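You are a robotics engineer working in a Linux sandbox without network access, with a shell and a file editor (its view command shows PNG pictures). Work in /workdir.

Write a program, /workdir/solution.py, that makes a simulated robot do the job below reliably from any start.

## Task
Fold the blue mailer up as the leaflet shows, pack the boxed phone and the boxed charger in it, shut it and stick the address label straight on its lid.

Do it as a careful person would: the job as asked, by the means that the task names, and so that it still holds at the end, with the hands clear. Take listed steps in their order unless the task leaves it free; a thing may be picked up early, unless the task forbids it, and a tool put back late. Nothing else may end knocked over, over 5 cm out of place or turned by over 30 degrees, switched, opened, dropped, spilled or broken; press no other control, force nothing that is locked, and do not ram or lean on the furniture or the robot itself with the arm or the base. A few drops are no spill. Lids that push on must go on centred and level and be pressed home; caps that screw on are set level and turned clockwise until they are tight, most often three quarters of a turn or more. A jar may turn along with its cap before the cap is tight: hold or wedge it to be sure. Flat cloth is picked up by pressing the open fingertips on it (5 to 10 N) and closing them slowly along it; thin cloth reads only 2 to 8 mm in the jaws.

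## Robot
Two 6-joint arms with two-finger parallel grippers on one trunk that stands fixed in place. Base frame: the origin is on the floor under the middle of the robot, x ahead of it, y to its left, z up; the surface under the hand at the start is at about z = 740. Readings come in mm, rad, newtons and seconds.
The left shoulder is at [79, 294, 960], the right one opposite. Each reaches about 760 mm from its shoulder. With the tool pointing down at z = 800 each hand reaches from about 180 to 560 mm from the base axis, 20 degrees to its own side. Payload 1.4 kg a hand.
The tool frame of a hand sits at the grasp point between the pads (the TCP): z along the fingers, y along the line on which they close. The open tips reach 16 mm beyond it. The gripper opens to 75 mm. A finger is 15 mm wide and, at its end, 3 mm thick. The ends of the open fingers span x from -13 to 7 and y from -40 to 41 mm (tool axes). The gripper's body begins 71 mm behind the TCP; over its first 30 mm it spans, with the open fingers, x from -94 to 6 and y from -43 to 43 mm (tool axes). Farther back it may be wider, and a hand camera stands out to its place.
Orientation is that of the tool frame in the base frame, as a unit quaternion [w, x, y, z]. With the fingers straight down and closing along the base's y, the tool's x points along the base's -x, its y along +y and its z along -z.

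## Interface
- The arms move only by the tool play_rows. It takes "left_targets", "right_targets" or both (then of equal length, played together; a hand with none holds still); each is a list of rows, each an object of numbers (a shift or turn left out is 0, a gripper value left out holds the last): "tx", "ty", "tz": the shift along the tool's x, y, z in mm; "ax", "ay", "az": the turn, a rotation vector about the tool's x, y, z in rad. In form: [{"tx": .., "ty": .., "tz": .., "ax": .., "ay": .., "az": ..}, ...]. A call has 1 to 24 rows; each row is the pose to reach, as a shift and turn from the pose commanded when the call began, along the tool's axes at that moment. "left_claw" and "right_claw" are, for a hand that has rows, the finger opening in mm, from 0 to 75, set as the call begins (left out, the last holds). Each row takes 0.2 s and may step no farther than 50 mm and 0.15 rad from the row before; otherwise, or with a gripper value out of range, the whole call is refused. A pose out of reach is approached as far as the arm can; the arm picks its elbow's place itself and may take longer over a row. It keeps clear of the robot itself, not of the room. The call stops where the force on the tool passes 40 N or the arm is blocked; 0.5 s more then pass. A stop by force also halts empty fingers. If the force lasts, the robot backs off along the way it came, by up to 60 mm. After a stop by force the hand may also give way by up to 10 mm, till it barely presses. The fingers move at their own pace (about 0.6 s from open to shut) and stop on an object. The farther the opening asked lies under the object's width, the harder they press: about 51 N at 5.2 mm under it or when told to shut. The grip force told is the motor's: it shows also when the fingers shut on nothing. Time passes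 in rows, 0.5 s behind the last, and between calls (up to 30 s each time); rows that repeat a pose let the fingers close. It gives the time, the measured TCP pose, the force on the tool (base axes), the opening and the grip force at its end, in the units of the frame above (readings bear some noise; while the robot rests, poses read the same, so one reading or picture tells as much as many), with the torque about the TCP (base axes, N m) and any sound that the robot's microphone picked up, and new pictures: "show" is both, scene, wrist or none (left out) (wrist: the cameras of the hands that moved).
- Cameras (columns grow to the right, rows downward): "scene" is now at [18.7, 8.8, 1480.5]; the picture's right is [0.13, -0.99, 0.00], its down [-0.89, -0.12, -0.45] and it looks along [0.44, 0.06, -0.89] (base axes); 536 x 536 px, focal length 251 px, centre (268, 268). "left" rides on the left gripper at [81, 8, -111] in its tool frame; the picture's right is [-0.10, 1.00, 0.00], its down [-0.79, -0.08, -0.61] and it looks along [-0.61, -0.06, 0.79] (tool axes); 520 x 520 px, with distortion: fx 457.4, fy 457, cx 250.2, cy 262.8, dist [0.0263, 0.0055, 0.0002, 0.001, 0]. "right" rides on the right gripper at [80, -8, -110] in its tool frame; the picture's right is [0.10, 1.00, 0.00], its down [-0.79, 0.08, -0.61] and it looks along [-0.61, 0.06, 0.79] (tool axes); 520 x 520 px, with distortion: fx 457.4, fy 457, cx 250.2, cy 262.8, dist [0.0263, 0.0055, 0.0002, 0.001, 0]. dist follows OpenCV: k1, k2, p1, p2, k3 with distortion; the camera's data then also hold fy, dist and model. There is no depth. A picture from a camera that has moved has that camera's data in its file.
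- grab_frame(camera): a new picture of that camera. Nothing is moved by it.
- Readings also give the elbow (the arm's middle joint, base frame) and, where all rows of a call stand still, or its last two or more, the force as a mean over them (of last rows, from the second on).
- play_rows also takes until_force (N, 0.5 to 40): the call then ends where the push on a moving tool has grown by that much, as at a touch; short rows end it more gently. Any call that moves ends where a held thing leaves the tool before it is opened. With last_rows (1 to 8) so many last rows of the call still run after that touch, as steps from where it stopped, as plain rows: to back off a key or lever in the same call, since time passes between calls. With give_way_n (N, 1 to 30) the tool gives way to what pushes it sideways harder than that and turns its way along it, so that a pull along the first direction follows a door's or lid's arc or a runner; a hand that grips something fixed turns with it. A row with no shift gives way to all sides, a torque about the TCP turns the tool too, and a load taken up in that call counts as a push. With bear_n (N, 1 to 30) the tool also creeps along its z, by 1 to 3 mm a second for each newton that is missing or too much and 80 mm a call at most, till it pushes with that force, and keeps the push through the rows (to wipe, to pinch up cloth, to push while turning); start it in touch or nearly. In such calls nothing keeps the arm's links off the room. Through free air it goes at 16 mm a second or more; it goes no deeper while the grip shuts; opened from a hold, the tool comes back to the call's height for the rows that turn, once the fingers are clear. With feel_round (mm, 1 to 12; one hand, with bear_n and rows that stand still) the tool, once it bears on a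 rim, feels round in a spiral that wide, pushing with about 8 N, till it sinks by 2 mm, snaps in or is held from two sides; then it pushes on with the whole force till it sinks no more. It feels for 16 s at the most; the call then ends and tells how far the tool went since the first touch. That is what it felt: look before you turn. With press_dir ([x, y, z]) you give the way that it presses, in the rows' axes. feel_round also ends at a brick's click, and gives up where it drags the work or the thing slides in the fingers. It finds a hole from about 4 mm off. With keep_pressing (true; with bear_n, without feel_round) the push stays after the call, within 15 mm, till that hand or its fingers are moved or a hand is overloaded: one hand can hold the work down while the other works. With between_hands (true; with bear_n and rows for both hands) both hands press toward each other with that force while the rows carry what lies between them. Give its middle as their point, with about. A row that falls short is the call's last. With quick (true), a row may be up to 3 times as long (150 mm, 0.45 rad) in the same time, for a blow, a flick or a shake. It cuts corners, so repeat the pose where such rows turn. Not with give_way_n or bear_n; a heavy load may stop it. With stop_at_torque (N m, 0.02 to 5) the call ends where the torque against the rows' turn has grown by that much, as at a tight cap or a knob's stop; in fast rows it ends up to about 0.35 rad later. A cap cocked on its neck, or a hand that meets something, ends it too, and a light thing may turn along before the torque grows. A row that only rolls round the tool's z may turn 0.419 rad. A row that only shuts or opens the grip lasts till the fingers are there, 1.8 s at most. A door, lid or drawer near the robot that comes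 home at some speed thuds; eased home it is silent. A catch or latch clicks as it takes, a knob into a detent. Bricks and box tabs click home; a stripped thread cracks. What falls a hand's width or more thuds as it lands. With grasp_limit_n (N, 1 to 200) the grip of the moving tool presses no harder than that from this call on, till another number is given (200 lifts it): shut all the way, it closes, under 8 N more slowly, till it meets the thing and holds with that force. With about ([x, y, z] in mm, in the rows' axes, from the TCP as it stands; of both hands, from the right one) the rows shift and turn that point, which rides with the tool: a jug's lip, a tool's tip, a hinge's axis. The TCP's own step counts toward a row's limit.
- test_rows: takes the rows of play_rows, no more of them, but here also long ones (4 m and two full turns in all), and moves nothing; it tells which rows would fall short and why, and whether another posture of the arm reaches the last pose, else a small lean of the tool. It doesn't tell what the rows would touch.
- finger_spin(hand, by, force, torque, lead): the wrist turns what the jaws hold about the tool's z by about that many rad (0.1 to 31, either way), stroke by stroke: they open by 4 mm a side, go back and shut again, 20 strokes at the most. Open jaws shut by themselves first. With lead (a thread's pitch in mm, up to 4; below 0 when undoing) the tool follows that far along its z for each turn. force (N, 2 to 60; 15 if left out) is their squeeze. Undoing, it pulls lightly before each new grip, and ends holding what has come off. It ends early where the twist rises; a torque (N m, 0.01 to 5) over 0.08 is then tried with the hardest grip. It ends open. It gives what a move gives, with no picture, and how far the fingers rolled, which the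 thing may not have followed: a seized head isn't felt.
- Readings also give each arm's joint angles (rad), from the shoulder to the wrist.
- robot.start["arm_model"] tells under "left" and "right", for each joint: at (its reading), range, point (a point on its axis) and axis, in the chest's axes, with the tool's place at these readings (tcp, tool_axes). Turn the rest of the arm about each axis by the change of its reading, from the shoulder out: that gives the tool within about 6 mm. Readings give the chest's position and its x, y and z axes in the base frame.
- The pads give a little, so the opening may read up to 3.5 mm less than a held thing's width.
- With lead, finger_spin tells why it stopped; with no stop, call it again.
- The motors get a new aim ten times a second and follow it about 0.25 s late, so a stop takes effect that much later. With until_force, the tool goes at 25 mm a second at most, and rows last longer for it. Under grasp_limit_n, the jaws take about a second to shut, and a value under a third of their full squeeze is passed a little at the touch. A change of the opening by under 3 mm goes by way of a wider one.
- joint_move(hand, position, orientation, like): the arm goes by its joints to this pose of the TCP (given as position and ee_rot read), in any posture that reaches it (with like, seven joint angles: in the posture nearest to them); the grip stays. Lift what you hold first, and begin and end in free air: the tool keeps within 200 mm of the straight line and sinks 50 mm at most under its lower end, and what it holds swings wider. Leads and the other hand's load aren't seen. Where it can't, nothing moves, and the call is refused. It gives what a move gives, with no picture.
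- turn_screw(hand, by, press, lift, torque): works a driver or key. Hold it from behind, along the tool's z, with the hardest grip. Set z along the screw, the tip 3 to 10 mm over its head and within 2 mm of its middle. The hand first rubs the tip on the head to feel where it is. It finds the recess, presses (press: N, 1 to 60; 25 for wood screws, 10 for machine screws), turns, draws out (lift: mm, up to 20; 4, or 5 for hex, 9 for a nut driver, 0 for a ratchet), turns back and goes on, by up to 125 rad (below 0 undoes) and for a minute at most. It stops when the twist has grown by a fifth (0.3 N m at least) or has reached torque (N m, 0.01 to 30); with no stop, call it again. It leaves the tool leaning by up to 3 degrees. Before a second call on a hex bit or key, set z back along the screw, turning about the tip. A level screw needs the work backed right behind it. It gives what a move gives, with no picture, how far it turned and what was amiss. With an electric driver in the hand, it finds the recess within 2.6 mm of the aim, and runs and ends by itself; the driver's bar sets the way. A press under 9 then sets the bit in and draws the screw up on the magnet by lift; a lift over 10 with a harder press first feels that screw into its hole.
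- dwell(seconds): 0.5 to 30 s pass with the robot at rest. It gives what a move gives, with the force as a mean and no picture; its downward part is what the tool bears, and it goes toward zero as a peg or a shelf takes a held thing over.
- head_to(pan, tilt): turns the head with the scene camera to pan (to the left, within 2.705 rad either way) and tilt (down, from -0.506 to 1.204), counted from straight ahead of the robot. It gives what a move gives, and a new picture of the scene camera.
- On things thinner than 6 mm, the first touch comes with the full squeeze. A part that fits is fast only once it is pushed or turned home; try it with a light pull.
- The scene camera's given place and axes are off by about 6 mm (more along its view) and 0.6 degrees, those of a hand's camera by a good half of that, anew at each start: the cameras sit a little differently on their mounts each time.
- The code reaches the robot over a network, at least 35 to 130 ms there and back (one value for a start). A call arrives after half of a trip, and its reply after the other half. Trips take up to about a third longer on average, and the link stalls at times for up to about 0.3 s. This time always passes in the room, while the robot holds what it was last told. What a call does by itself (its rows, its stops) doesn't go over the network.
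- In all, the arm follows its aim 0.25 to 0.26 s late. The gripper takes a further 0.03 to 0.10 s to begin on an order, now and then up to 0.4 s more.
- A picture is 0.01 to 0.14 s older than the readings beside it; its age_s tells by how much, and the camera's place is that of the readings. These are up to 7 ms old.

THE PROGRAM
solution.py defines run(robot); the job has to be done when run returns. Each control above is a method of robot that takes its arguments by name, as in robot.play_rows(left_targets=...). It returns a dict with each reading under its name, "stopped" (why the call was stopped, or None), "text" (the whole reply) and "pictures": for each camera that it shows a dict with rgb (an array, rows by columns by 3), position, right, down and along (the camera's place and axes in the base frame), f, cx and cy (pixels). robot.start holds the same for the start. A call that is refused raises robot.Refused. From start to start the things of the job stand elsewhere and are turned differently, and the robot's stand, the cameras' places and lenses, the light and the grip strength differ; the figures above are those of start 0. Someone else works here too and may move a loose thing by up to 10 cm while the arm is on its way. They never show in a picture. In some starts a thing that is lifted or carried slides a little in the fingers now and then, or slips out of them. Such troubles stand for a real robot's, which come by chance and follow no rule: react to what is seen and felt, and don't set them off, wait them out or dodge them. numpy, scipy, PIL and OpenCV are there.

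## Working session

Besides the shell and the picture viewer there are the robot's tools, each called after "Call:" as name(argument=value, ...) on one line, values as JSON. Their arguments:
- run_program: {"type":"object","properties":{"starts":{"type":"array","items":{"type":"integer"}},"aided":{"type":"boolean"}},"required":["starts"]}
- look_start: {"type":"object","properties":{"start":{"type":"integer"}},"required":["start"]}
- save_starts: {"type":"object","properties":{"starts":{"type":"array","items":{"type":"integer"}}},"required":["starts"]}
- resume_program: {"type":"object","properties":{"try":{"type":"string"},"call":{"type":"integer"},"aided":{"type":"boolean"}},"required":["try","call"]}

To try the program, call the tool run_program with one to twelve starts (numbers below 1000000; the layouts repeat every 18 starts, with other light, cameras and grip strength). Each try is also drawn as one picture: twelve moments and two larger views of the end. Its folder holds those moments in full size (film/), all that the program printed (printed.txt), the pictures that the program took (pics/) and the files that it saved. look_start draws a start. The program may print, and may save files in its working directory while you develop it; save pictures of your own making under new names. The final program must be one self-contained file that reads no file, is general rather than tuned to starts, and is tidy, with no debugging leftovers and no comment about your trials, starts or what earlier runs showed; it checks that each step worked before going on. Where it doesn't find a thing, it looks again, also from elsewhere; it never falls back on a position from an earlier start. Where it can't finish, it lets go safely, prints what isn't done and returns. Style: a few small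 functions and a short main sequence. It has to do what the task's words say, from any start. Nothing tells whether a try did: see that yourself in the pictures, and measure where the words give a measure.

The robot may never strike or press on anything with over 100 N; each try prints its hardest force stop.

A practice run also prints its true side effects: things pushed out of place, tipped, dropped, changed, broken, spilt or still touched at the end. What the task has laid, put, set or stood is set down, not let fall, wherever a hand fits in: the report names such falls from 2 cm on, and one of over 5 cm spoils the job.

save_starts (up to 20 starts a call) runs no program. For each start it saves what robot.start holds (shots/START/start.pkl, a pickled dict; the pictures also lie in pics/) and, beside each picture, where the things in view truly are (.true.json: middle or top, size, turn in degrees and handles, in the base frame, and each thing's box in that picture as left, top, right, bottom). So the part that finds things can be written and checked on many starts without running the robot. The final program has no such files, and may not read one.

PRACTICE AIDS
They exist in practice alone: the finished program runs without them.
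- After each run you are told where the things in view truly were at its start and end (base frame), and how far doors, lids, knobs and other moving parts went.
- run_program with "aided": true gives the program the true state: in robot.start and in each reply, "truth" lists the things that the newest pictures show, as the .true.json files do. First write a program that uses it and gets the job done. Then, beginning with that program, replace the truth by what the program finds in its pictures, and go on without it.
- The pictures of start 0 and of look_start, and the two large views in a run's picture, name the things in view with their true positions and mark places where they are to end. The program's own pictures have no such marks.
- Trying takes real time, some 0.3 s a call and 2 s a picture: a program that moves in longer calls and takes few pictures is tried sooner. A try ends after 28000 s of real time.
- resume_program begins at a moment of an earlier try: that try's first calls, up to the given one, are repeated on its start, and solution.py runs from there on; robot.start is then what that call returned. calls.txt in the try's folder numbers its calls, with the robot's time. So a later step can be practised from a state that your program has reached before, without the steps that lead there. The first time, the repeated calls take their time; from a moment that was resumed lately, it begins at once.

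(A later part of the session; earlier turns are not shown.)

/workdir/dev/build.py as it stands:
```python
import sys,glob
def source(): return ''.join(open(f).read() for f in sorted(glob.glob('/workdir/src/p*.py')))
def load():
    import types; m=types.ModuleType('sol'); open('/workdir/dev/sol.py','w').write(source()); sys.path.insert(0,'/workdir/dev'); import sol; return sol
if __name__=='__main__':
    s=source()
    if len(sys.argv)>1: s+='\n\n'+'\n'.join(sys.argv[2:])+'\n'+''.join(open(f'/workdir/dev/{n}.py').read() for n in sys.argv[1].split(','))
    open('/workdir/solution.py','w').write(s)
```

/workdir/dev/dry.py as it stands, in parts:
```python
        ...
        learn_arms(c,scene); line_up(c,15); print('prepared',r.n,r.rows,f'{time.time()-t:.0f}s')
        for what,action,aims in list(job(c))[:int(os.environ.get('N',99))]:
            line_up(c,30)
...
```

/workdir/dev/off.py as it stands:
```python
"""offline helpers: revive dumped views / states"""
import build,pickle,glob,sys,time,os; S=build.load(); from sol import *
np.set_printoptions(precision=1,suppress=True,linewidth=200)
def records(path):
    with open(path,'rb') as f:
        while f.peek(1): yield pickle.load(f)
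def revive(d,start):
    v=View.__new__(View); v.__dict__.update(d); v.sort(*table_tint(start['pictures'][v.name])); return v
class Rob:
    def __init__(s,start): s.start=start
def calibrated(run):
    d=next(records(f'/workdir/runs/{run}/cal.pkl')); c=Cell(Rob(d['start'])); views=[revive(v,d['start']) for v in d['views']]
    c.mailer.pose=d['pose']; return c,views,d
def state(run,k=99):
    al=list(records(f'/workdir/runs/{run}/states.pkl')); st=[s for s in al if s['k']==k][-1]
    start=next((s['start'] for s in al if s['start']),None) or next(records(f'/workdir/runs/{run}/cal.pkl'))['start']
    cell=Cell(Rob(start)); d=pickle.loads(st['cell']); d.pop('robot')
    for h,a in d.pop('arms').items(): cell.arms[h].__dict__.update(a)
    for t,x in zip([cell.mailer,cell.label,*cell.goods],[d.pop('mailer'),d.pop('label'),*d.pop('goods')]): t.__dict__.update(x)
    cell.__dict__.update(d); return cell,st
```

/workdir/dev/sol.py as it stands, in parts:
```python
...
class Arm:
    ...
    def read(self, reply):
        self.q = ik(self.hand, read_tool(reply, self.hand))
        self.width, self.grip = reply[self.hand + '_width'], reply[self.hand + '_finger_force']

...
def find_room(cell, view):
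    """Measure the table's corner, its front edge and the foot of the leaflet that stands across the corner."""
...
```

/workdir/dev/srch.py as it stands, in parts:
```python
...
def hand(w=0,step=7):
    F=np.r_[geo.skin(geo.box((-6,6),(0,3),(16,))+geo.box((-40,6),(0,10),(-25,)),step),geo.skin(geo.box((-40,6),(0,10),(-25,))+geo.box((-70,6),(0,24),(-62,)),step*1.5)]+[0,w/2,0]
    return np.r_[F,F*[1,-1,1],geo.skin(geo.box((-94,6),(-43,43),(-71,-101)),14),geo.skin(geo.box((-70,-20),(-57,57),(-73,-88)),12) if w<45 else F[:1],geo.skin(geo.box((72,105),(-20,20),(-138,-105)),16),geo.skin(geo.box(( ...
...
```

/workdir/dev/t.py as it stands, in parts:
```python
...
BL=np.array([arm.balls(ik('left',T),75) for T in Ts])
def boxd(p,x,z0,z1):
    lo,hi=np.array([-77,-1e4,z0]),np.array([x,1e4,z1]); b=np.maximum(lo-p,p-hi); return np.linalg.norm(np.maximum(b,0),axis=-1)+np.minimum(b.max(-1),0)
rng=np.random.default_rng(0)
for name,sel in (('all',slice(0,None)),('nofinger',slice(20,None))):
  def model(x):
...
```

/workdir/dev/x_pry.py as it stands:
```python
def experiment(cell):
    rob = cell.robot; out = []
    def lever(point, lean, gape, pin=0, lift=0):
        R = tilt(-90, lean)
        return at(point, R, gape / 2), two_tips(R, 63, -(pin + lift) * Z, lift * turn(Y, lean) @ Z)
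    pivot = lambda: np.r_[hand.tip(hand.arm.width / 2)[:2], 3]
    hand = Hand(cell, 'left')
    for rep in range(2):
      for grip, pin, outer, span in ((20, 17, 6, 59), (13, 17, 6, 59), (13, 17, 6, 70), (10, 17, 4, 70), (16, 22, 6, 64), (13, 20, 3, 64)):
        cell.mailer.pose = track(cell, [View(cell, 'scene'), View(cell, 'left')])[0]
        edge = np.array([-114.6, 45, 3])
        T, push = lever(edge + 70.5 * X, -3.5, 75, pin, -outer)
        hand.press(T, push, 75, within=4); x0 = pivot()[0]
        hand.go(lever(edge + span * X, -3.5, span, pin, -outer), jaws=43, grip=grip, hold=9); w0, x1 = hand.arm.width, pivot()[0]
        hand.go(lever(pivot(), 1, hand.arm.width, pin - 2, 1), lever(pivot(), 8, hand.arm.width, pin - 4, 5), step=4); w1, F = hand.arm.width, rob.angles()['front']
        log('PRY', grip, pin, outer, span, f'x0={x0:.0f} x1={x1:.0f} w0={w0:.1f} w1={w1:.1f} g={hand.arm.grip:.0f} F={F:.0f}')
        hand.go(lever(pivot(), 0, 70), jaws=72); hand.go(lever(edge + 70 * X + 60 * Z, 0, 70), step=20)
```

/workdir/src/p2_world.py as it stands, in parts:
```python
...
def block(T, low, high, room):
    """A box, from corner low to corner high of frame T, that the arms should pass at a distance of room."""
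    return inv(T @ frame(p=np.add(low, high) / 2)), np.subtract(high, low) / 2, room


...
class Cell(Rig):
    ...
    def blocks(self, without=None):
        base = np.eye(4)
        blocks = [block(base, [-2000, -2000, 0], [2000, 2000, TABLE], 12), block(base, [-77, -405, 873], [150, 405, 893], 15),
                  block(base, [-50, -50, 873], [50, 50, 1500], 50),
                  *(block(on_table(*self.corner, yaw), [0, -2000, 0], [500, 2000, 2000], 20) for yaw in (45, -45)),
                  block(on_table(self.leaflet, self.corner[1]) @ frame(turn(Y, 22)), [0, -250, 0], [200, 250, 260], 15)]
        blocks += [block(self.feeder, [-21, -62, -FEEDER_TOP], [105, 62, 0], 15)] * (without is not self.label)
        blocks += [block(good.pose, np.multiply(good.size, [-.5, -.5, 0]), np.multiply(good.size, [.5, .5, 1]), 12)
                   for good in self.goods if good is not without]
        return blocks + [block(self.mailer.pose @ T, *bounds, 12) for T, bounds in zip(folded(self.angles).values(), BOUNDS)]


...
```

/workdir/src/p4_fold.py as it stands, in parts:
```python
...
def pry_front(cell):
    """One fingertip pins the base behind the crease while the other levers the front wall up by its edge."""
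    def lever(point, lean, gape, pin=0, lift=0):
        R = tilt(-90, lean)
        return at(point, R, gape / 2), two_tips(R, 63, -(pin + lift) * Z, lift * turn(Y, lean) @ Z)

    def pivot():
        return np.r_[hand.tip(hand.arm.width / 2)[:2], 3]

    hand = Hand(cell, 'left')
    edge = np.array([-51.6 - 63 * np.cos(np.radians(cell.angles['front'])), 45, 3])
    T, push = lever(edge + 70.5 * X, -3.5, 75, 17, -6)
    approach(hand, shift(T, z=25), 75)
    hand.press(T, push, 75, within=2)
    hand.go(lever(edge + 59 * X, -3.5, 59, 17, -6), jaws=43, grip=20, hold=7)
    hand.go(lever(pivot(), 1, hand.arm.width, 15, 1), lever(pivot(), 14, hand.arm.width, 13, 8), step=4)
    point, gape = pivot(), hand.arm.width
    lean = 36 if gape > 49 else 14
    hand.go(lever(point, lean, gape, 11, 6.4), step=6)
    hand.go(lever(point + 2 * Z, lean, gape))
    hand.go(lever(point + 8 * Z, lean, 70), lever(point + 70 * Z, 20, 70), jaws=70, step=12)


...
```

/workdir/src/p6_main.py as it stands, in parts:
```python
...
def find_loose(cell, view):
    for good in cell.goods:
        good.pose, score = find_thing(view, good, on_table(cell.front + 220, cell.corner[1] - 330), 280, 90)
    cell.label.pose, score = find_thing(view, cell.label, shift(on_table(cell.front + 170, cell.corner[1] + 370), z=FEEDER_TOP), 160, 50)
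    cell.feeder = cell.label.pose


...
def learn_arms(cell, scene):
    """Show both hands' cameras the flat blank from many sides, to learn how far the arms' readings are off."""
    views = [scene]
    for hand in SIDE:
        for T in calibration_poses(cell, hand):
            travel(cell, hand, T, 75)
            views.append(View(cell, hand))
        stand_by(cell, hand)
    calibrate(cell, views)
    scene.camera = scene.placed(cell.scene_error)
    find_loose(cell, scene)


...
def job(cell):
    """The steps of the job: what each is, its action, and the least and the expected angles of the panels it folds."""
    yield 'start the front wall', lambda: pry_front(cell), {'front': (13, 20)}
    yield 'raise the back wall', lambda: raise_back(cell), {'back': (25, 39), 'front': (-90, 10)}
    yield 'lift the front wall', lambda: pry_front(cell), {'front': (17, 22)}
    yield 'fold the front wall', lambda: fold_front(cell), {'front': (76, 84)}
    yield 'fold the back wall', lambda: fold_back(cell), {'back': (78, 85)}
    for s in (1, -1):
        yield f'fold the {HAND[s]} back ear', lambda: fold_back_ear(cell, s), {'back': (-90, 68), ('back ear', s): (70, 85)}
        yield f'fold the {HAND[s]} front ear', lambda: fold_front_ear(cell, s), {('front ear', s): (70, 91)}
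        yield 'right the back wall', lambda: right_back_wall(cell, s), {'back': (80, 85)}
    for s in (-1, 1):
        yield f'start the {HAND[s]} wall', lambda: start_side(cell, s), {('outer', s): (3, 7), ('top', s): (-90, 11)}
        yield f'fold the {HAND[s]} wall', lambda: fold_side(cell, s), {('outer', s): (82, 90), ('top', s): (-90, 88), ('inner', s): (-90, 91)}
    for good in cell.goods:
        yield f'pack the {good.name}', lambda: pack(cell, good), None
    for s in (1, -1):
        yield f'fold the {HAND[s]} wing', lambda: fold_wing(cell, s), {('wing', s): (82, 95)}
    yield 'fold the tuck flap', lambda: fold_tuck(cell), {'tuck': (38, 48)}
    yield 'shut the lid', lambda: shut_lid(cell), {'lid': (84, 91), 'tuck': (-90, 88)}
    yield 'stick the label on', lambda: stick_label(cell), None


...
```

View /workdir/start0/pics/000_scene.png

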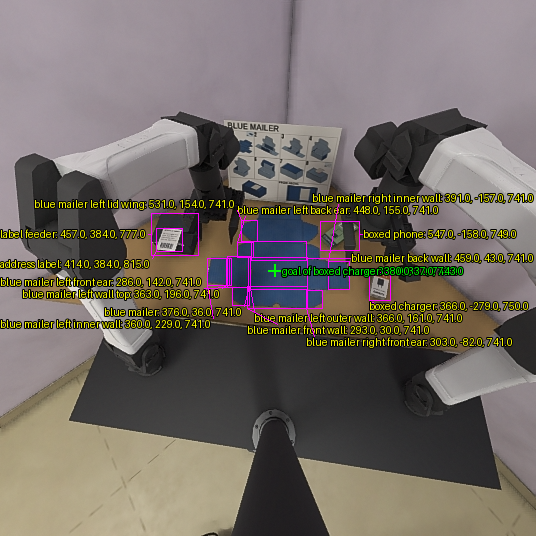

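```bash
cd /workdir/dev && sed -i 's/slice(0,None)/slice(0,41)/; s/slice(20,None)/slice(20,41)/' t.py && python3 t.py | sed -n '/-----/,$p'
```

```text
-----
all [-428240.9  930380.7 -928727.  1023524.6] [ 3.1  7.  11.5 14.4] [ 2  3  7  0  3  0  2 11  0  0  3  1  4  3  9  0  0 14  1  2  1  0  2  2  0  1  0  0  0  2  2  2  0 27  0  0  1]
[-11.9 -11.8 -10.4 -10.1  -9.   -8.1  -7.8  -7.8  -7.2  -7.2  -6.8  -6.3  -6.3  -5.7  -5.6  -5.5  -5.5  -5.   -4.5  -4.5  -4.2  -3.8  -3.8  -3.6  -3.5  -3.2  -3.1  -3.1  -2.9  -2.9  -2.5  -2.4  -2.2
  -2.2  -1.6  -1.5  -1.4  -1.4  -1.4  -1.3  -1.1  -1.   -0.9  -0.7  -0.6  -0.5  -0.4  -0.3  -0.3  -0.3  -0.2  -0.2  -0.1  -0.    0.1   0.2   0.7   0.7   0.8   0.8   0.9   1.    1.1   1.3   1.3   1.4
   1.4   1.5   1.5   1.6   1.7   1.8   1.8   1.9   2.    2.    2.2   2.2   2.8   3.    3.1   3.2   3.3   3.5   3.7   3.8   4.    4.    4.5   5.8   6.    6.6   6.8   7.    7.    8.6   9.1   9.8  10.
  10.4  11.1  11.7  12.1  12.4  14.4]
nofinger [ 512.6  546.3 1199.3 -311.7] [ 3.3  8.7 14.1 17.9] [18 14 13  9  6  9  1  0  2  1  0 12  4  1  0  1  9  3  2]
[-17.9 -13.5 -12.8 -11.1  -9.3  -8.4  -7.2  -6.5  -5.1  -5.1  -4.9  -4.7  -4.6  -4.6  -4.4  -4.3  -4.3  -4.3  -4.2  -4.1  -3.9  -3.8  -3.5  -3.3  -3.3  -3.2  -3.1  -3.   -3.   -2.8  -2.7  -2.5  -2.5
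  -2.4  -2.1  -1.9  -1.8  -1.7  -1.7  -1.7  -1.6  -1.6  -1.4  -1.4  -1.4  -1.3  -1.2  -1.1  -1.   -0.8  -0.6  -0.2  -0.2  -0.1  -0.1   0.1   0.4   0.5   0.8   0.8   0.8   0.9   0.9   1.    1.2   1.3
   1.3   1.5   1.6   1.6   2.1   2.1   2.4   2.9   3.1   3.3   3.3   3.4   3.4   3.5   3.7   4.    5.1   5.6   6.3   8.    8.1   8.1   8.6   8.8   9.1   9.3  10.   10.2  10.4  10.6  10.7  11.5  12.
  13.7  14.2  14.8  15.8  15.9  16.6]
```

```bash
cd /workdir/dev && sed -i '/^for name,sel/,$d' t.py && cat >> t.py <<'E'
for name,sel in (('all',slice(0,41)),('nofinger',slice(20,41)),('upper',[*range(4,10),*range(14,41)])):
 for z0 in (0,780,800,820,840):
  def model(x):
    d=boxd(BL[:,sel,:3],x[0],z0,x[1])-BL[:,sel,3]-x[2]; return d.min(1),d.argmin(1)
  r=least_squares(lambda x:model(x)[0],[150,880,10],loss='soft_l1',f_scale=3,bounds=([100,845,0],[200,950,60]))
  e,w=model(r.x); print(name,z0,r.x,np.percentile(e,[0,5,20,50,80,95,100]))
E
python3 t.py | sed -n '/-----/,$p'
```

```text
-----
all 0 [159.8 857.1   4.2] [-26.2 -12.8  -8.4   1.    3.8   5.9  23.3]
all 780 [164.9 857.3   0. ] [-21.6 -13.6  -8.9   0.8   3.1   5.6  23.3]
all 800 [164.4 855.9   1. ] [-20.4 -13.1  -8.5   1.    3.1   5.5  23.5]
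all 820 [154.4 845.   12.3] [-19.5 -11.6  -7.9   0.5   3.4   6.4  23.5]
all 840 [153.  845.   15.1] [-21.1 -13.   -7.8   0.4   4.1   9.6  22.3]
nofinger 0 [166.7 879.5   0. ] [-29.4 -20.7 -13.2  -1.2  13.9  28.7  37.7]
nofinger 780 [167.  879.5   0. ] [-29.4 -20.7 -13.2  -1.1  13.6  28.6  37.4]
nofinger 800 [166.7 879.5   0. ] [-29.4 -19.6 -12.7  -1.2  13.8  28.7  37.7]
nofinger 820 [167.4 879.4   0. ] [-29.3 -20.1 -12.8  -1.   13.3  28.5  37. ]
nofinger 840 [169.7 878.1   0. ] [-28.  -21.9 -14.3   0.3  12.3  27.4  35.6]
upper 0 [165.9 859.1   0. ] [-28.  -14.6 -10.1   0.3   3.4  10.2  21.4]
upper 780 [166. 859.   0.] [-21.6 -14.7 -10.2   0.2   3.3  10.1  21.4]
upper 800 [166.1 858.9   0. ] [-21.2 -13.9 -10.1   0.2   3.5   9.9  21.4]
upper 820 [166.7 858.1   0. ] [-21.8 -14.5  -9.6   0.5   3.1  11.   21.3]
upper 840 [152.4 845.   16.2] [-21.7 -13.5  -8.4   0.1   5.1   9.9  21.5]
```

```bash
cd /workdir && python3 - <<'E'
import re
def sub(f,a,b):
    s=open(f).read(); assert s.count(a)==1,(f,a,s.count(a)); open(f,'w').write(s.replace(a,b))
sub('src/p2_world.py',"block(base, [-77, -405, 873], [150, 405, 893], 15)","block(base, [-77, -420, 815], [162, 420, 858], 14)")
sub('src/p4_fold.py',"-3.5, 75, 17, -6)","-3.5, 75, 21, -4)")
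sub('src/p4_fold.py',"75, within=2)","75, within=4)")
sub('src/p4_fold.py',"lever(edge + 59 * X, -3.5, 59, 17, -6), jaws=43, grip=20, hold=7)","lever(edge + 64 * X, -3.5, 64, 21, -4), jaws=43, grip=15, hold=9)")
sub('src/p4_fold.py',"hand.arm.width, 15, 1), lever(pivot(), 14, hand.arm.width, 13, 8)","hand.arm.width, 18, 1), lever(pivot(), 14, hand.arm.width, 14, 8)")
sub('src/p6_main.py',"{'front': (76, 84)}","{'front': (70, 84)}")
sub('src/p6_main.py',"{'back': (78, 85)}","{'back': (74, 85)}")
sub('src/p6_main.py',"    find_loose(cell, scene)\n","    find_room(cell, scene)\n    find_loose(cell, scene)\n")
E
cat > dev/sub.py <<'E'
def sub(f,a,b):
    f='/workdir/src/'+{1:'p1_arm',2:'p2_world',3:'p3_see',4:'p4_fold',5:'p5_pack',6:'p6_main'}[f]+'.py'
    s=open(f).read(); assert s.count(a)==1,(f,a,s.count(a)); open(f,'w').write(s.replace(a,b))
E
python3 dev/build.py h "TRUTH=0" && cd dev && timeout 500 python3 dry.py 0 13
```

```text
start 0 [376.3  24. ] 5 -> [370.  25.]
prepared 42 506 9s
TROUBLE the charger is not in the fingers ['    Rig.play=play; action(); Rig.play=mv', '  File "/workdir/dev/sol.py", line 1527, in <lambda>', '                                           ~~~~^^^^^^^^^^^^']
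calls 244 rows 2103 29s
   slide_mailer:916 l T feeder:-24
   slide_mailer:917 l feeder:-14
   slide_mailer:918 l feeder:-21
   slide_mailer:919 l feeder:-20
   slide_mailer:921 l feeder:-19
start 13 [403.2  84.1] -10 -> [370.  60.]
prepared 51 543 8s
TROUBLE the charger is not in the fingers ['    Rig.play=play; action(); Rig.play=mv', '  File "/workdir/dev/sol.py", line 1527, in <lambda>', '                                           ~~~~^^^^^^^^^^^^']
calls 250 rows 2063 28s
   fold_back_ear:1054 r T charger:-12
```

```bash
cd /workdir && sed -i "s/in list(job(c))\[:int(os.environ.get('N',99))\]:/in __import__('itertools').islice(job(c),int(os.environ.get('N',99))):/" dev/dry.py && cd dev && timeout 500 python3 dry.py 0 13
```

```text
start 0 [376.3  24. ] 5 -> [370.  25.]
prepared 42 506 6s
calls 419 rows 3356 42s
   slide_mailer:916 l T feeder:-24
   slide_mailer:917 l feeder:-14
   slide_mailer:918 l feeder:-21
   slide_mailer:919 l feeder:-20
   slide_mailer:921 l feeder:-19
   start_side:1102 l T feeder:-15
   start_side:1103 l feeder:-8
   start_side:1104 l feeder:-15
   fold_side:1120 l T feeder:-19
   fold_side:1121 l feeder:-10
   fold_side:1122 l feeder:-10
   fold_side:1123 l feeder:-10
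   take_label:1372 l feeder:-12
   take_label:1375 l feeder:-8
   lay_label:1393 l otherbody:-35
   smooth_label:1412 l T otherbody:-47
   smooth_label:1412 l otherbody:-40
   smooth_label:1413 l otherbody:-37
   smooth_label:1414 l otherbody:-47
start 13 [403.2  84.1] -10 -> [370.  60.]
prepared 51 543 7s
calls 436 rows 3375 34s
   fold_back_ear:1054 l T reach:0.03
   fold_back_ear:1054 r T charger:-12
   take_label:1372 l feeder:-10
```

Call:
run_program(starts=[0,3,13,14], aided=true)

```text
start 0: the program ran to its end; ended at 760 s after 393 calls; force stops 0; side effects: pc mailer is still touched; picture: runs/080_start0/film.png
truly, at the start (base frame, mm): blue mailer middle [376.0, 36.0, 741.0], turned -86.0 degrees; boxed phone middle [547.0, -158.0, 749.0], turned 46.0 degrees; blue mailer inside top [380.0, 37.0, 743.0], turned -86.0 degrees; boxed charger middle [366.0, -279.0, 750.0], turned 77.0 degrees; address label middle [414.0, 384.0, 815.0], turned -90.0 degrees; blue mailer left wall top middle [363.0, 196.0, 741.0], turned to -0.0 degrees (shut 90.0, open 0.0); blue mailer left outer wall middle [366.0, 161.0, 741.0], turned to -0.0 degrees (shut 90.0, open 0.0); blue mailer left inner wall middle [360.0, 229.0, 741.0], turned to -0.0 degrees (shut 90.0, open 0.0); blue mailer left front ear middle [286.0, 142.0, 741.0], turned to -0.0 degrees (shut 90.0, open 0.0); blue mailer left back ear middle [448.0, 155.0, 741.0], turned to 0.0 degrees (shut 90.0, open 0.0); blue mailer front wall middle [293.0, 30.0, 741.0], turned to 0.0 degrees (shut 90.0, open 0.0); blue mailer right front ear middle [303.0, -82.0, 741.0], turned to -0.0 degrees (shut 90.0, open 0.0); blue mailer back wall middle [459.0, 43.0, 741.0], turned to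 -0.0 degrees (shut 90.0, open 0.0); blue mailer left lid wing middle [531.0, 154.0, 741.0], turned to 0.0 degrees (shut 90.0, open 0.0); label feeder middle [457.0, 384.0, 777.0], turned -90.0 degrees; blue mailer right inner wall middle [391.0, -157.0, 741.0], turned to -0.0 degrees (shut 90.0, open 0.0)
truly, at the end (base frame, mm): blue mailer middle [378.0, 10.0, 741.0], turned -105.0 degrees; boxed phone middle [547.0, -158.0, 749.0], turned 46.0 degrees; blue mailer inside top [382.0, 9.0, 743.0], turned -105.0 degrees; boxed charger middle [365.0, -314.0, 750.0], turned 77.0 degrees; address label middle [414.0, 384.0, 815.0], turned -90.0 degrees; blue mailer front wall middle [323.0, 24.0, 772.0], turned to 79.7 degrees (shut 90.0, open 0.0); blue mailer right front ear middle [294.0, -84.0, 771.0], turned to -0.9 degrees (shut 90.0, open 0.0); blue mailer right outer wall middle [346.0, -111.0, 742.0], turned to 0.1 degrees (shut 90.0, open 0.0); blue mailer back wall middle [440.0, -7.0, 771.0], turned to 66.4 degrees (shut 90.0, open 0.0); blue mailer right back ear middle [412.0, -116.0, 768.0], turned to -6.3 degrees (shut 90.0, open 0.0); blue mailer right wall top middle [337.0, -145.0, 742.0], turned to -0.0 degrees (shut 90.0, open 0.0); blue mailer left back ear middle [443.0, 87.0, 778.0], turned to 87.1 degrees (shut 90.0, open 0.0); blue mailer lid middle [471.0, -15.0, 845.0], turned to 0.0 degrees (shut 90.0, open 0.0); blue mailer right inner wall middle [328.0, -178.0, 742.0], turned to -0.0 degrees (shut 90.0, open 0.0); blue mailer right lid wing middle [444.0, -117.0, 845.0], turned to 0.0 degrees (shut 90.0, open 0.0); blue mailer left front ear middle [355.0, 132.0, 772.0], turned to 9.7 degrees (shut 90.0, open 0.0)
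truly, parts that move: blue mailer left wall top turns from 90 (shut) to 0 (open) degrees: -0 at the start, -0 to 0.6 on the way, 0.6 at the end; blue mailer left outer wall turns from 90 (shut) to 0 (open) degrees: -0 at the start, -0.1 to 0.8 on the way, 0 at the end; blue mailer left inner wall turns from 90 (shut) to 0 (open) degrees: -0 at the start, -0.1 to 0.1 on the way, 0.1 at the end; blue mailer left front ear turns from 90 (shut) to 0 (open) degrees: -0 at the start, -7.1 to 24 on the way, 9.7 at the end; blue mailer left back ear turns from 90 (shut) to 0 (open) degrees: 0 at the start, -20 to 171.2 on the way, 87.1 at the end; blue mailer front wall turns from 90 (shut) to 0 (open) degrees: 0 at the start, 0 to 140.9 on the way, 79.7 at the end; blue mailer right front ear turns from 90 (shut) to 0 (open) degrees: -0 at the start, -7.1 to 0.1 on the way, -0.9 at the end; blue mailer back wall turns from 90 (shut) to 0 (open) degrees: -0 at the start, -0.3 to 145.1 on the way, 66.4 at the end
fold the left front ear FAILED Trouble('fold the left front ear') 393 M[378 10 -15.0] lfe=10 lbe=87 F=80 B=66 rbe=-6

start 3: the program ran to its end; ended at 627 s after 343 calls; force stops 0; side effects: pc mailer is still touched; picture: runs/080_start3/film.png
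truly, at the start (base frame, mm): blue mailer middle [367.0, 50.0, 741.0], turned -96.0 degrees; boxed phone middle [354.0, -320.0, 749.0], turned 104.0 degrees; blue mailer inside top [371.0, 50.0, 743.0], turned -96.0 degrees; boxed charger middle [474.0, -181.0, 750.0], turned -45.0 degrees; address label middle [468.0, 358.0, 815.0], turned -101.0 degrees; blue mailer right inner wall middle [347.0, -143.0, 741.0], turned to -0.0 degrees (shut 90.0, open 0.0); blue mailer front wall middle [285.0, 59.0, 741.0], turned to 0.0 degrees (shut 90.0, open 0.0); blue mailer left front ear middle [298.0, 171.0, 741.0], turned to -0.0 degrees (shut 90.0, open 0.0); blue mailer right wall top middle [351.0, -109.0, 741.0], turned to -0.0 degrees (shut 90.0, open 0.0); blue mailer left outer wall middle [380.0, 174.0, 741.0], turned to -0.0 degrees (shut 90.0, open 0.0); blue mailer right outer wall middle [354.0, -74.0, 741.0], turned to -0.0 degrees (shut 90.0, open 0.0); blue mailer left wall top middle [384.0, 209.0, 741.0], turned to -0.0 degrees (shut 90.0, open 0.0); blue mailer right back ear middle [437.0, -70.0, 741.0], turned to 0.0 degrees (shut 90.0, open 0.0); blue mailer right front ear middle [274.0, -53.0, 741.0], turned to -0.0 degrees (shut 90.0, open 0.0); blue mailer left inner wall middle [387.0, 243.0, 741.0], turned to -0.0 degrees (shut 90.0, open 0.0); blue mailer back wall middle [450.0, 41.0, 741.0], turned to -0.0 degrees (shut 90.0, open 0.0)
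truly, at the end (base frame, mm): blue mailer middle [372.0, -1.0, 741.0], turned -104.0 degrees; boxed phone middle [354.0, -320.0, 749.0], turned 104.0 degrees; blue mailer inside top [376.0, -2.0, 743.0], turned -104.0 degrees; boxed charger middle [504.0, -244.0, 750.0], turned -46.0 degrees; address label middle [468.0, 358.0, 815.0], turned -101.0 degrees; blue mailer front wall middle [316.0, 13.0, 772.0], turned to 79.4 degrees (shut 90.0, open 0.0); blue mailer right front ear middle [288.0, -96.0, 771.0], turned to -0.8 degrees (shut 90.0, open 0.0); blue mailer right outer wall middle [341.0, -123.0, 742.0], turned to 0.1 degrees (shut 90.0, open 0.0); blue mailer back wall middle [435.0, -18.0, 770.0], turned to 65.0 degrees (shut 90.0, open 0.0); blue mailer right back ear middle [408.0, -127.0, 768.0], turned to -4.9 degrees (shut 90.0, open 0.0); blue mailer right wall top middle [332.0, -156.0, 742.0], turned to -0.0 degrees (shut 90.0, open 0.0); blue mailer left back ear middle [437.0, 77.0, 778.0], turned to 83.8 degrees (shut 90.0, open 0.0); blue mailer lid middle [468.0, -26.0, 844.0], turned to 0.2 degrees (shut 90.0, open 0.0); blue mailer right inner wall middle [324.0, -189.0, 742.0], turned to -0.0 degrees (shut 90.0, open 0.0); blue mailer right lid wing middle [442.0, -128.0, 844.0], turned to 0.0 degrees (shut 90.0, open 0.0); blue mailer left front ear middle [347.0, 121.0, 772.0], turned to 6.5 degrees (shut 90.0, open 0.0)
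truly, parts that move: blue mailer right inner wall turns from 90 (shut) to 0 (open) degrees: -0 at the start, -0 to 0.4 on the way, -0 at the end; blue mailer front wall turns from 90 (shut) to 0 (open) degrees: 0 at the start, 0 to 141.5 on the way, 79.4 at the end; blue mailer left front ear turns from 90 (shut) to 0 (open) degrees: -0 at the start, -8.1 to 18.7 on the way, 6.5 at the end; blue mailer right wall top turns from 90 (shut) to 0 (open) degrees: -0 at the start, -0.4 to 0.2 on the way, -0 at the end; blue mailer left outer wall turns from 90 (shut) to 0 (open) degrees: -0 at the start, -0.2 to 0.8 on the way, 0 at the end; blue mailer right outer wall turns from 90 (shut) to 0 (open) degrees: -0 at the start, -0.7 to 0.9 on the way, 0.1 at the end; blue mailer left wall top turns from 90 (shut) to 0 (open) degrees: -0 at the start, -0 to 0.6 on the way, 0.6 at the end; blue mailer right back ear turns from 90 (shut) to 0 (open) degrees: 0 at the start, -18.3 to 0.1 on the way, -4.9 at the end
fold the left front ear FAILED Trouble('fold the left front ear') 343 M[372 -1 -14.1] F=79 lfe=6 rbe=-5 B=65 lbe=84

start 13: the program ran to its end; ended at 687 s after 374 calls; force stops 0; side effects: pc mailer is still touched; picture: runs/080_start13/film.png
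truly, at the start (base frame, mm): blue mailer middle [410.0, 77.0, 741.0], turned -100.0 degrees; boxed phone middle [329.0, -210.0, 749.0], turned 108.0 degrees; blue mailer inside top [414.0, 76.0, 743.0], turned -100.0 degrees; boxed charger middle [478.0, -219.0, 750.0], turned -45.0 degrees; address label middle [366.0, 457.0, 815.0], turned -85.0 degrees; blue mailer left front ear middle [349.0, 202.0, 741.0], turned to -0.0 degrees (shut 90.0, open 0.0); blue mailer left outer wall middle [431.0, 200.0, 741.0], turned to -0.0 degrees (shut 90.0, open 0.0); blue mailer front wall middle [328.0, 91.0, 741.0], turned to 0.0 degrees (shut 90.0, open 0.0); blue mailer left wall top middle [437.0, 234.0, 741.0], turned to -0.0 degrees (shut 90.0, open 0.0); blue mailer left inner wall middle [443.0, 268.0, 741.0], turned to -0.0 degrees (shut 90.0, open 0.0); blue mailer left back ear middle [509.0, 174.0, 741.0], turned to 0.0 degrees (shut 90.0, open 0.0); blue mailer back wall middle [492.0, 62.0, 741.0], turned to -0.0 degrees (shut 90.0, open 0.0); blue mailer right front ear middle [310.0, -20.0, 741.0], turned to -0.0 degrees (shut 90.0, open 0.0); blue mailer right outer wall middle [388.0, -46.0, 741.0], turned to -0.0 degrees (shut 90.0, open 0.0); blue mailer left lid wing middle [590.0, 152.0, 741.0], turned to 0.0 degrees (shut 90.0, open 0.0); blue mailer lid middle [572.0, 49.0, 741.0], turned to -0.0 degrees (shut 90.0, open 0.0)
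truly, at the end (base frame, mm): blue mailer middle [362.0, 40.0, 741.0], turned -93.0 degrees; boxed phone middle [328.0, -269.0, 749.0], turned 108.0 degrees; blue mailer inside top [366.0, 40.0, 743.0], turned -93.0 degrees; boxed charger middle [478.0, -219.0, 750.0], turned -45.0 degrees; address label middle [366.0, 457.0, 815.0], turned -85.0 degrees; blue mailer front wall middle [305.0, 43.0, 772.0], turned to 80.0 degrees (shut 90.0, open 0.0); blue mailer right front ear middle [299.0, -70.0, 771.0], turned to -0.7 degrees (shut 90.0, open 0.0); blue mailer right outer wall middle [356.0, -85.0, 742.0], turned to 0.1 degrees (shut 90.0, open 0.0); blue mailer back wall middle [428.0, 37.0, 770.0], turned to 62.3 degrees (shut 90.0, open 0.0); blue mailer right back ear middle [423.0, -76.0, 767.0], turned to -4.0 degrees (shut 90.0, open 0.0); blue mailer right wall top middle [354.0, -120.0, 742.0], turned to -0.0 degrees (shut 90.0, open 0.0); blue mailer left front ear middle [332.0, 131.0, 775.0], turned to 90.7 degrees (shut 90.0, open 0.0); blue mailer right inner wall middle [352.0, -154.0, 742.0], turned to -0.0 degrees (shut 90.0, open 0.0); blue mailer lid middle [466.0, 35.0, 842.0], turned to 0.1 degrees (shut 90.0, open 0.0); blue mailer left back ear middle [412.0, 132.0, 778.0], turned to 79.1 degrees (shut 90.0, open 0.0); blue mailer right lid wing middle [460.0, -70.0, 841.0], turned to -0.0 degrees (shut 90.0, open 0.0)
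truly, parts that move: blue mailer left front ear turns from 90 (shut) to 0 (open) degrees: -0 at the start, -9.4 to 164.8 on the way, 90.7 at the end; blue mailer left outer wall turns from 90 (shut) to 0 (open) degrees: -0 at the start, -0 to 0.8 on the way, 0.1 at the end; blue mailer front wall turns from 90 (shut) to 0 (open) degrees: 0 at the start, 0 to 142 on the way, 80 at the end; blue mailer left wall top turns from 90 (shut) to 0 (open) degrees: -0 at the start, -0 to 0.5 on the way, -0 at the end; blue mailer left inner wall turns from 90 (shut) to 0 (open) degrees: -0 at the start, -0.1 to -0 on the way, -0.1 at the end; blue mailer left back ear turns from 90 (shut) to 0 (open) degrees: 0 at the start, -15.9 to 154.3 on the way, 79.1 at the end; blue mailer back wall turns from 90 (shut) to 0 (open) degrees: -0 at the start, -0.1 to 144.2 on the way, 62.3 at the end; blue mailer right front ear turns from 90 (shut) to 0 (open) degrees: -0 at the start, -9.4 to 0.1 on the way, -0.7 at the end
fold the left front ear FAILED Trouble('fold the left front ear') 374 M[362 40 -3.1] lfe=91 F=80 lbe=79 B=62 rbe=-4

start 14: the program ran to its end; ended at 738 s after 389 calls; force stops 0; side effects: none; picture: runs/080_start14/film.png
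truly, at the start (base frame, mm): blue mailer middle [403.0, 11.0, 741.0], turned -111.0 degrees; boxed phone middle [408.0, -277.0, 749.0], turned -83.0 degrees; blue mailer inside top [407.0, 10.0, 743.0], turned -111.0 degrees; boxed charger middle [563.0, -248.0, 750.0], turned -2.0 degrees; address label middle [356.0, 364.0, 815.0], turned -72.0 degrees; blue mailer right inner wall middle [333.0, -169.0, 741.0], turned to -0.0 degrees (shut 90.0, open 0.0); blue mailer right wall top middle [345.0, -138.0, 741.0], turned to -0.0 degrees (shut 90.0, open 0.0); blue mailer right outer wall middle [358.0, -105.0, 741.0], turned to -0.0 degrees (shut 90.0, open 0.0); blue mailer left front ear middle [368.0, 146.0, 741.0], turned to -0.0 degrees (shut 90.0, open 0.0); blue mailer front wall middle [326.0, 41.0, 741.0], turned to 0.0 degrees (shut 90.0, open 0.0); blue mailer right back ear middle [438.0, -123.0, 741.0], turned to 0.0 degrees (shut 90.0, open 0.0); blue mailer right front ear middle [286.0, -64.0, 741.0], turned to -0.0 degrees (shut 90.0, open 0.0); blue mailer left outer wall middle [448.0, 128.0, 741.0], turned to -0.0 degrees (shut 90.0, open 0.0); blue mailer right lid wing middle [518.0, -147.0, 741.0], turned to 0.0 degrees (shut 90.0, open 0.0); blue mailer left wall top middle [461.0, 160.0, 741.0], turned to -0.0 degrees (shut 90.0, open 0.0); blue mailer left inner wall middle [473.0, 192.0, 741.0], turned to -0.0 degrees (shut 90.0, open 0.0)
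truly, at the end (base frame, mm): blue mailer middle [359.0, 13.0, 741.0], turned -93.0 degrees; boxed phone middle [406.0, -310.0, 749.0], turned -83.0 degrees; blue mailer inside top [363.0, 13.0, 743.0], turned -93.0 degrees; boxed charger middle [529.0, -310.0, 750.0], turned -2.0 degrees; address label middle [356.0, 364.0, 815.0], turned -72.0 degrees; blue mailer right lid wing middle [424.0, -96.0, 853.0], turned to 0.0 degrees (shut 90.0, open 0.0); blue mailer left lid wing middle [436.0, 114.0, 853.0], turned to 0.0 degrees (shut 90.0, open 0.0); blue mailer tuck flap middle [442.0, 9.0, 930.0], turned to 0.6 degrees (shut 90.0, open 0.0); blue mailer left front ear middle [308.0, 129.0, 771.0], turned to -0.8 degrees (shut 90.0, open 0.0); blue mailer right front ear middle [295.0, -96.0, 771.0], turned to -0.7 degrees (shut 90.0, open 0.0); blue mailer right back ear middle [412.0, -102.0, 771.0], turned to -6.3 degrees (shut 90.0, open 0.0); blue mailer right inner wall middle [348.0, -180.0, 742.0], turned to 0.2 degrees (shut 90.0, open 0.0); blue mailer lid middle [430.0, 9.0, 853.0], turned to 1.3 degrees (shut 90.0, open 0.0); blue mailer right wall top middle [350.0, -146.0, 742.0], turned to 0.1 degrees (shut 90.0, open 0.0); blue mailer left inner wall middle [370.0, 207.0, 742.0], turned to 0.1 degrees (shut 90.0, open 0.0); blue mailer left wall top middle [369.0, 173.0, 742.0], turned to 0.1 degrees (shut 90.0, open 0.0)
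truly, parts that move: blue mailer right inner wall turns from 90 (shut) to 0 (open) degrees: -0 at the start, -0.1 to 0.4 on the way, 0.2 at the end; blue mailer right wall top turns from 90 (shut) to 0 (open) degrees: -0 at the start, -0.4 to 0.2 on the way, 0.1 at the end; blue mailer right outer wall turns from 90 (shut) to 0 (open) degrees: -0 at the start, -0.8 to 0.9 on the way, 0.1 at the end; blue mailer left front ear turns from 90 (shut) to 0 (open) degrees: -0 at the start, -8.9 to 0.1 on the way, -0.8 at the end; blue mailer front wall turns from 90 (shut) to 0 (open) degrees: 0 at the start, 0 to 141.7 on the way, 78.3 at the end; blue mailer right back ear turns from 90 (shut) to 0 (open) degrees: 0 at the start, -19.9 to 0 on the way, -6.3 at the end; blue mailer right front ear turns from 90 (shut) to 0 (open) degrees: -0 at the start, -8.9 to -0 on the way, -0.7 at the end; blue mailer left outer wall turns from 90 (shut) to 0 (open) degrees: -0 at the start, -0 to 0.8 on the way, 0.1 at the end
fold the left back ear FAILED Trouble('fold the left back ear') 389 M[359 13 -3.0] F=78 rbe=-6 B=80 lbe=-6
```

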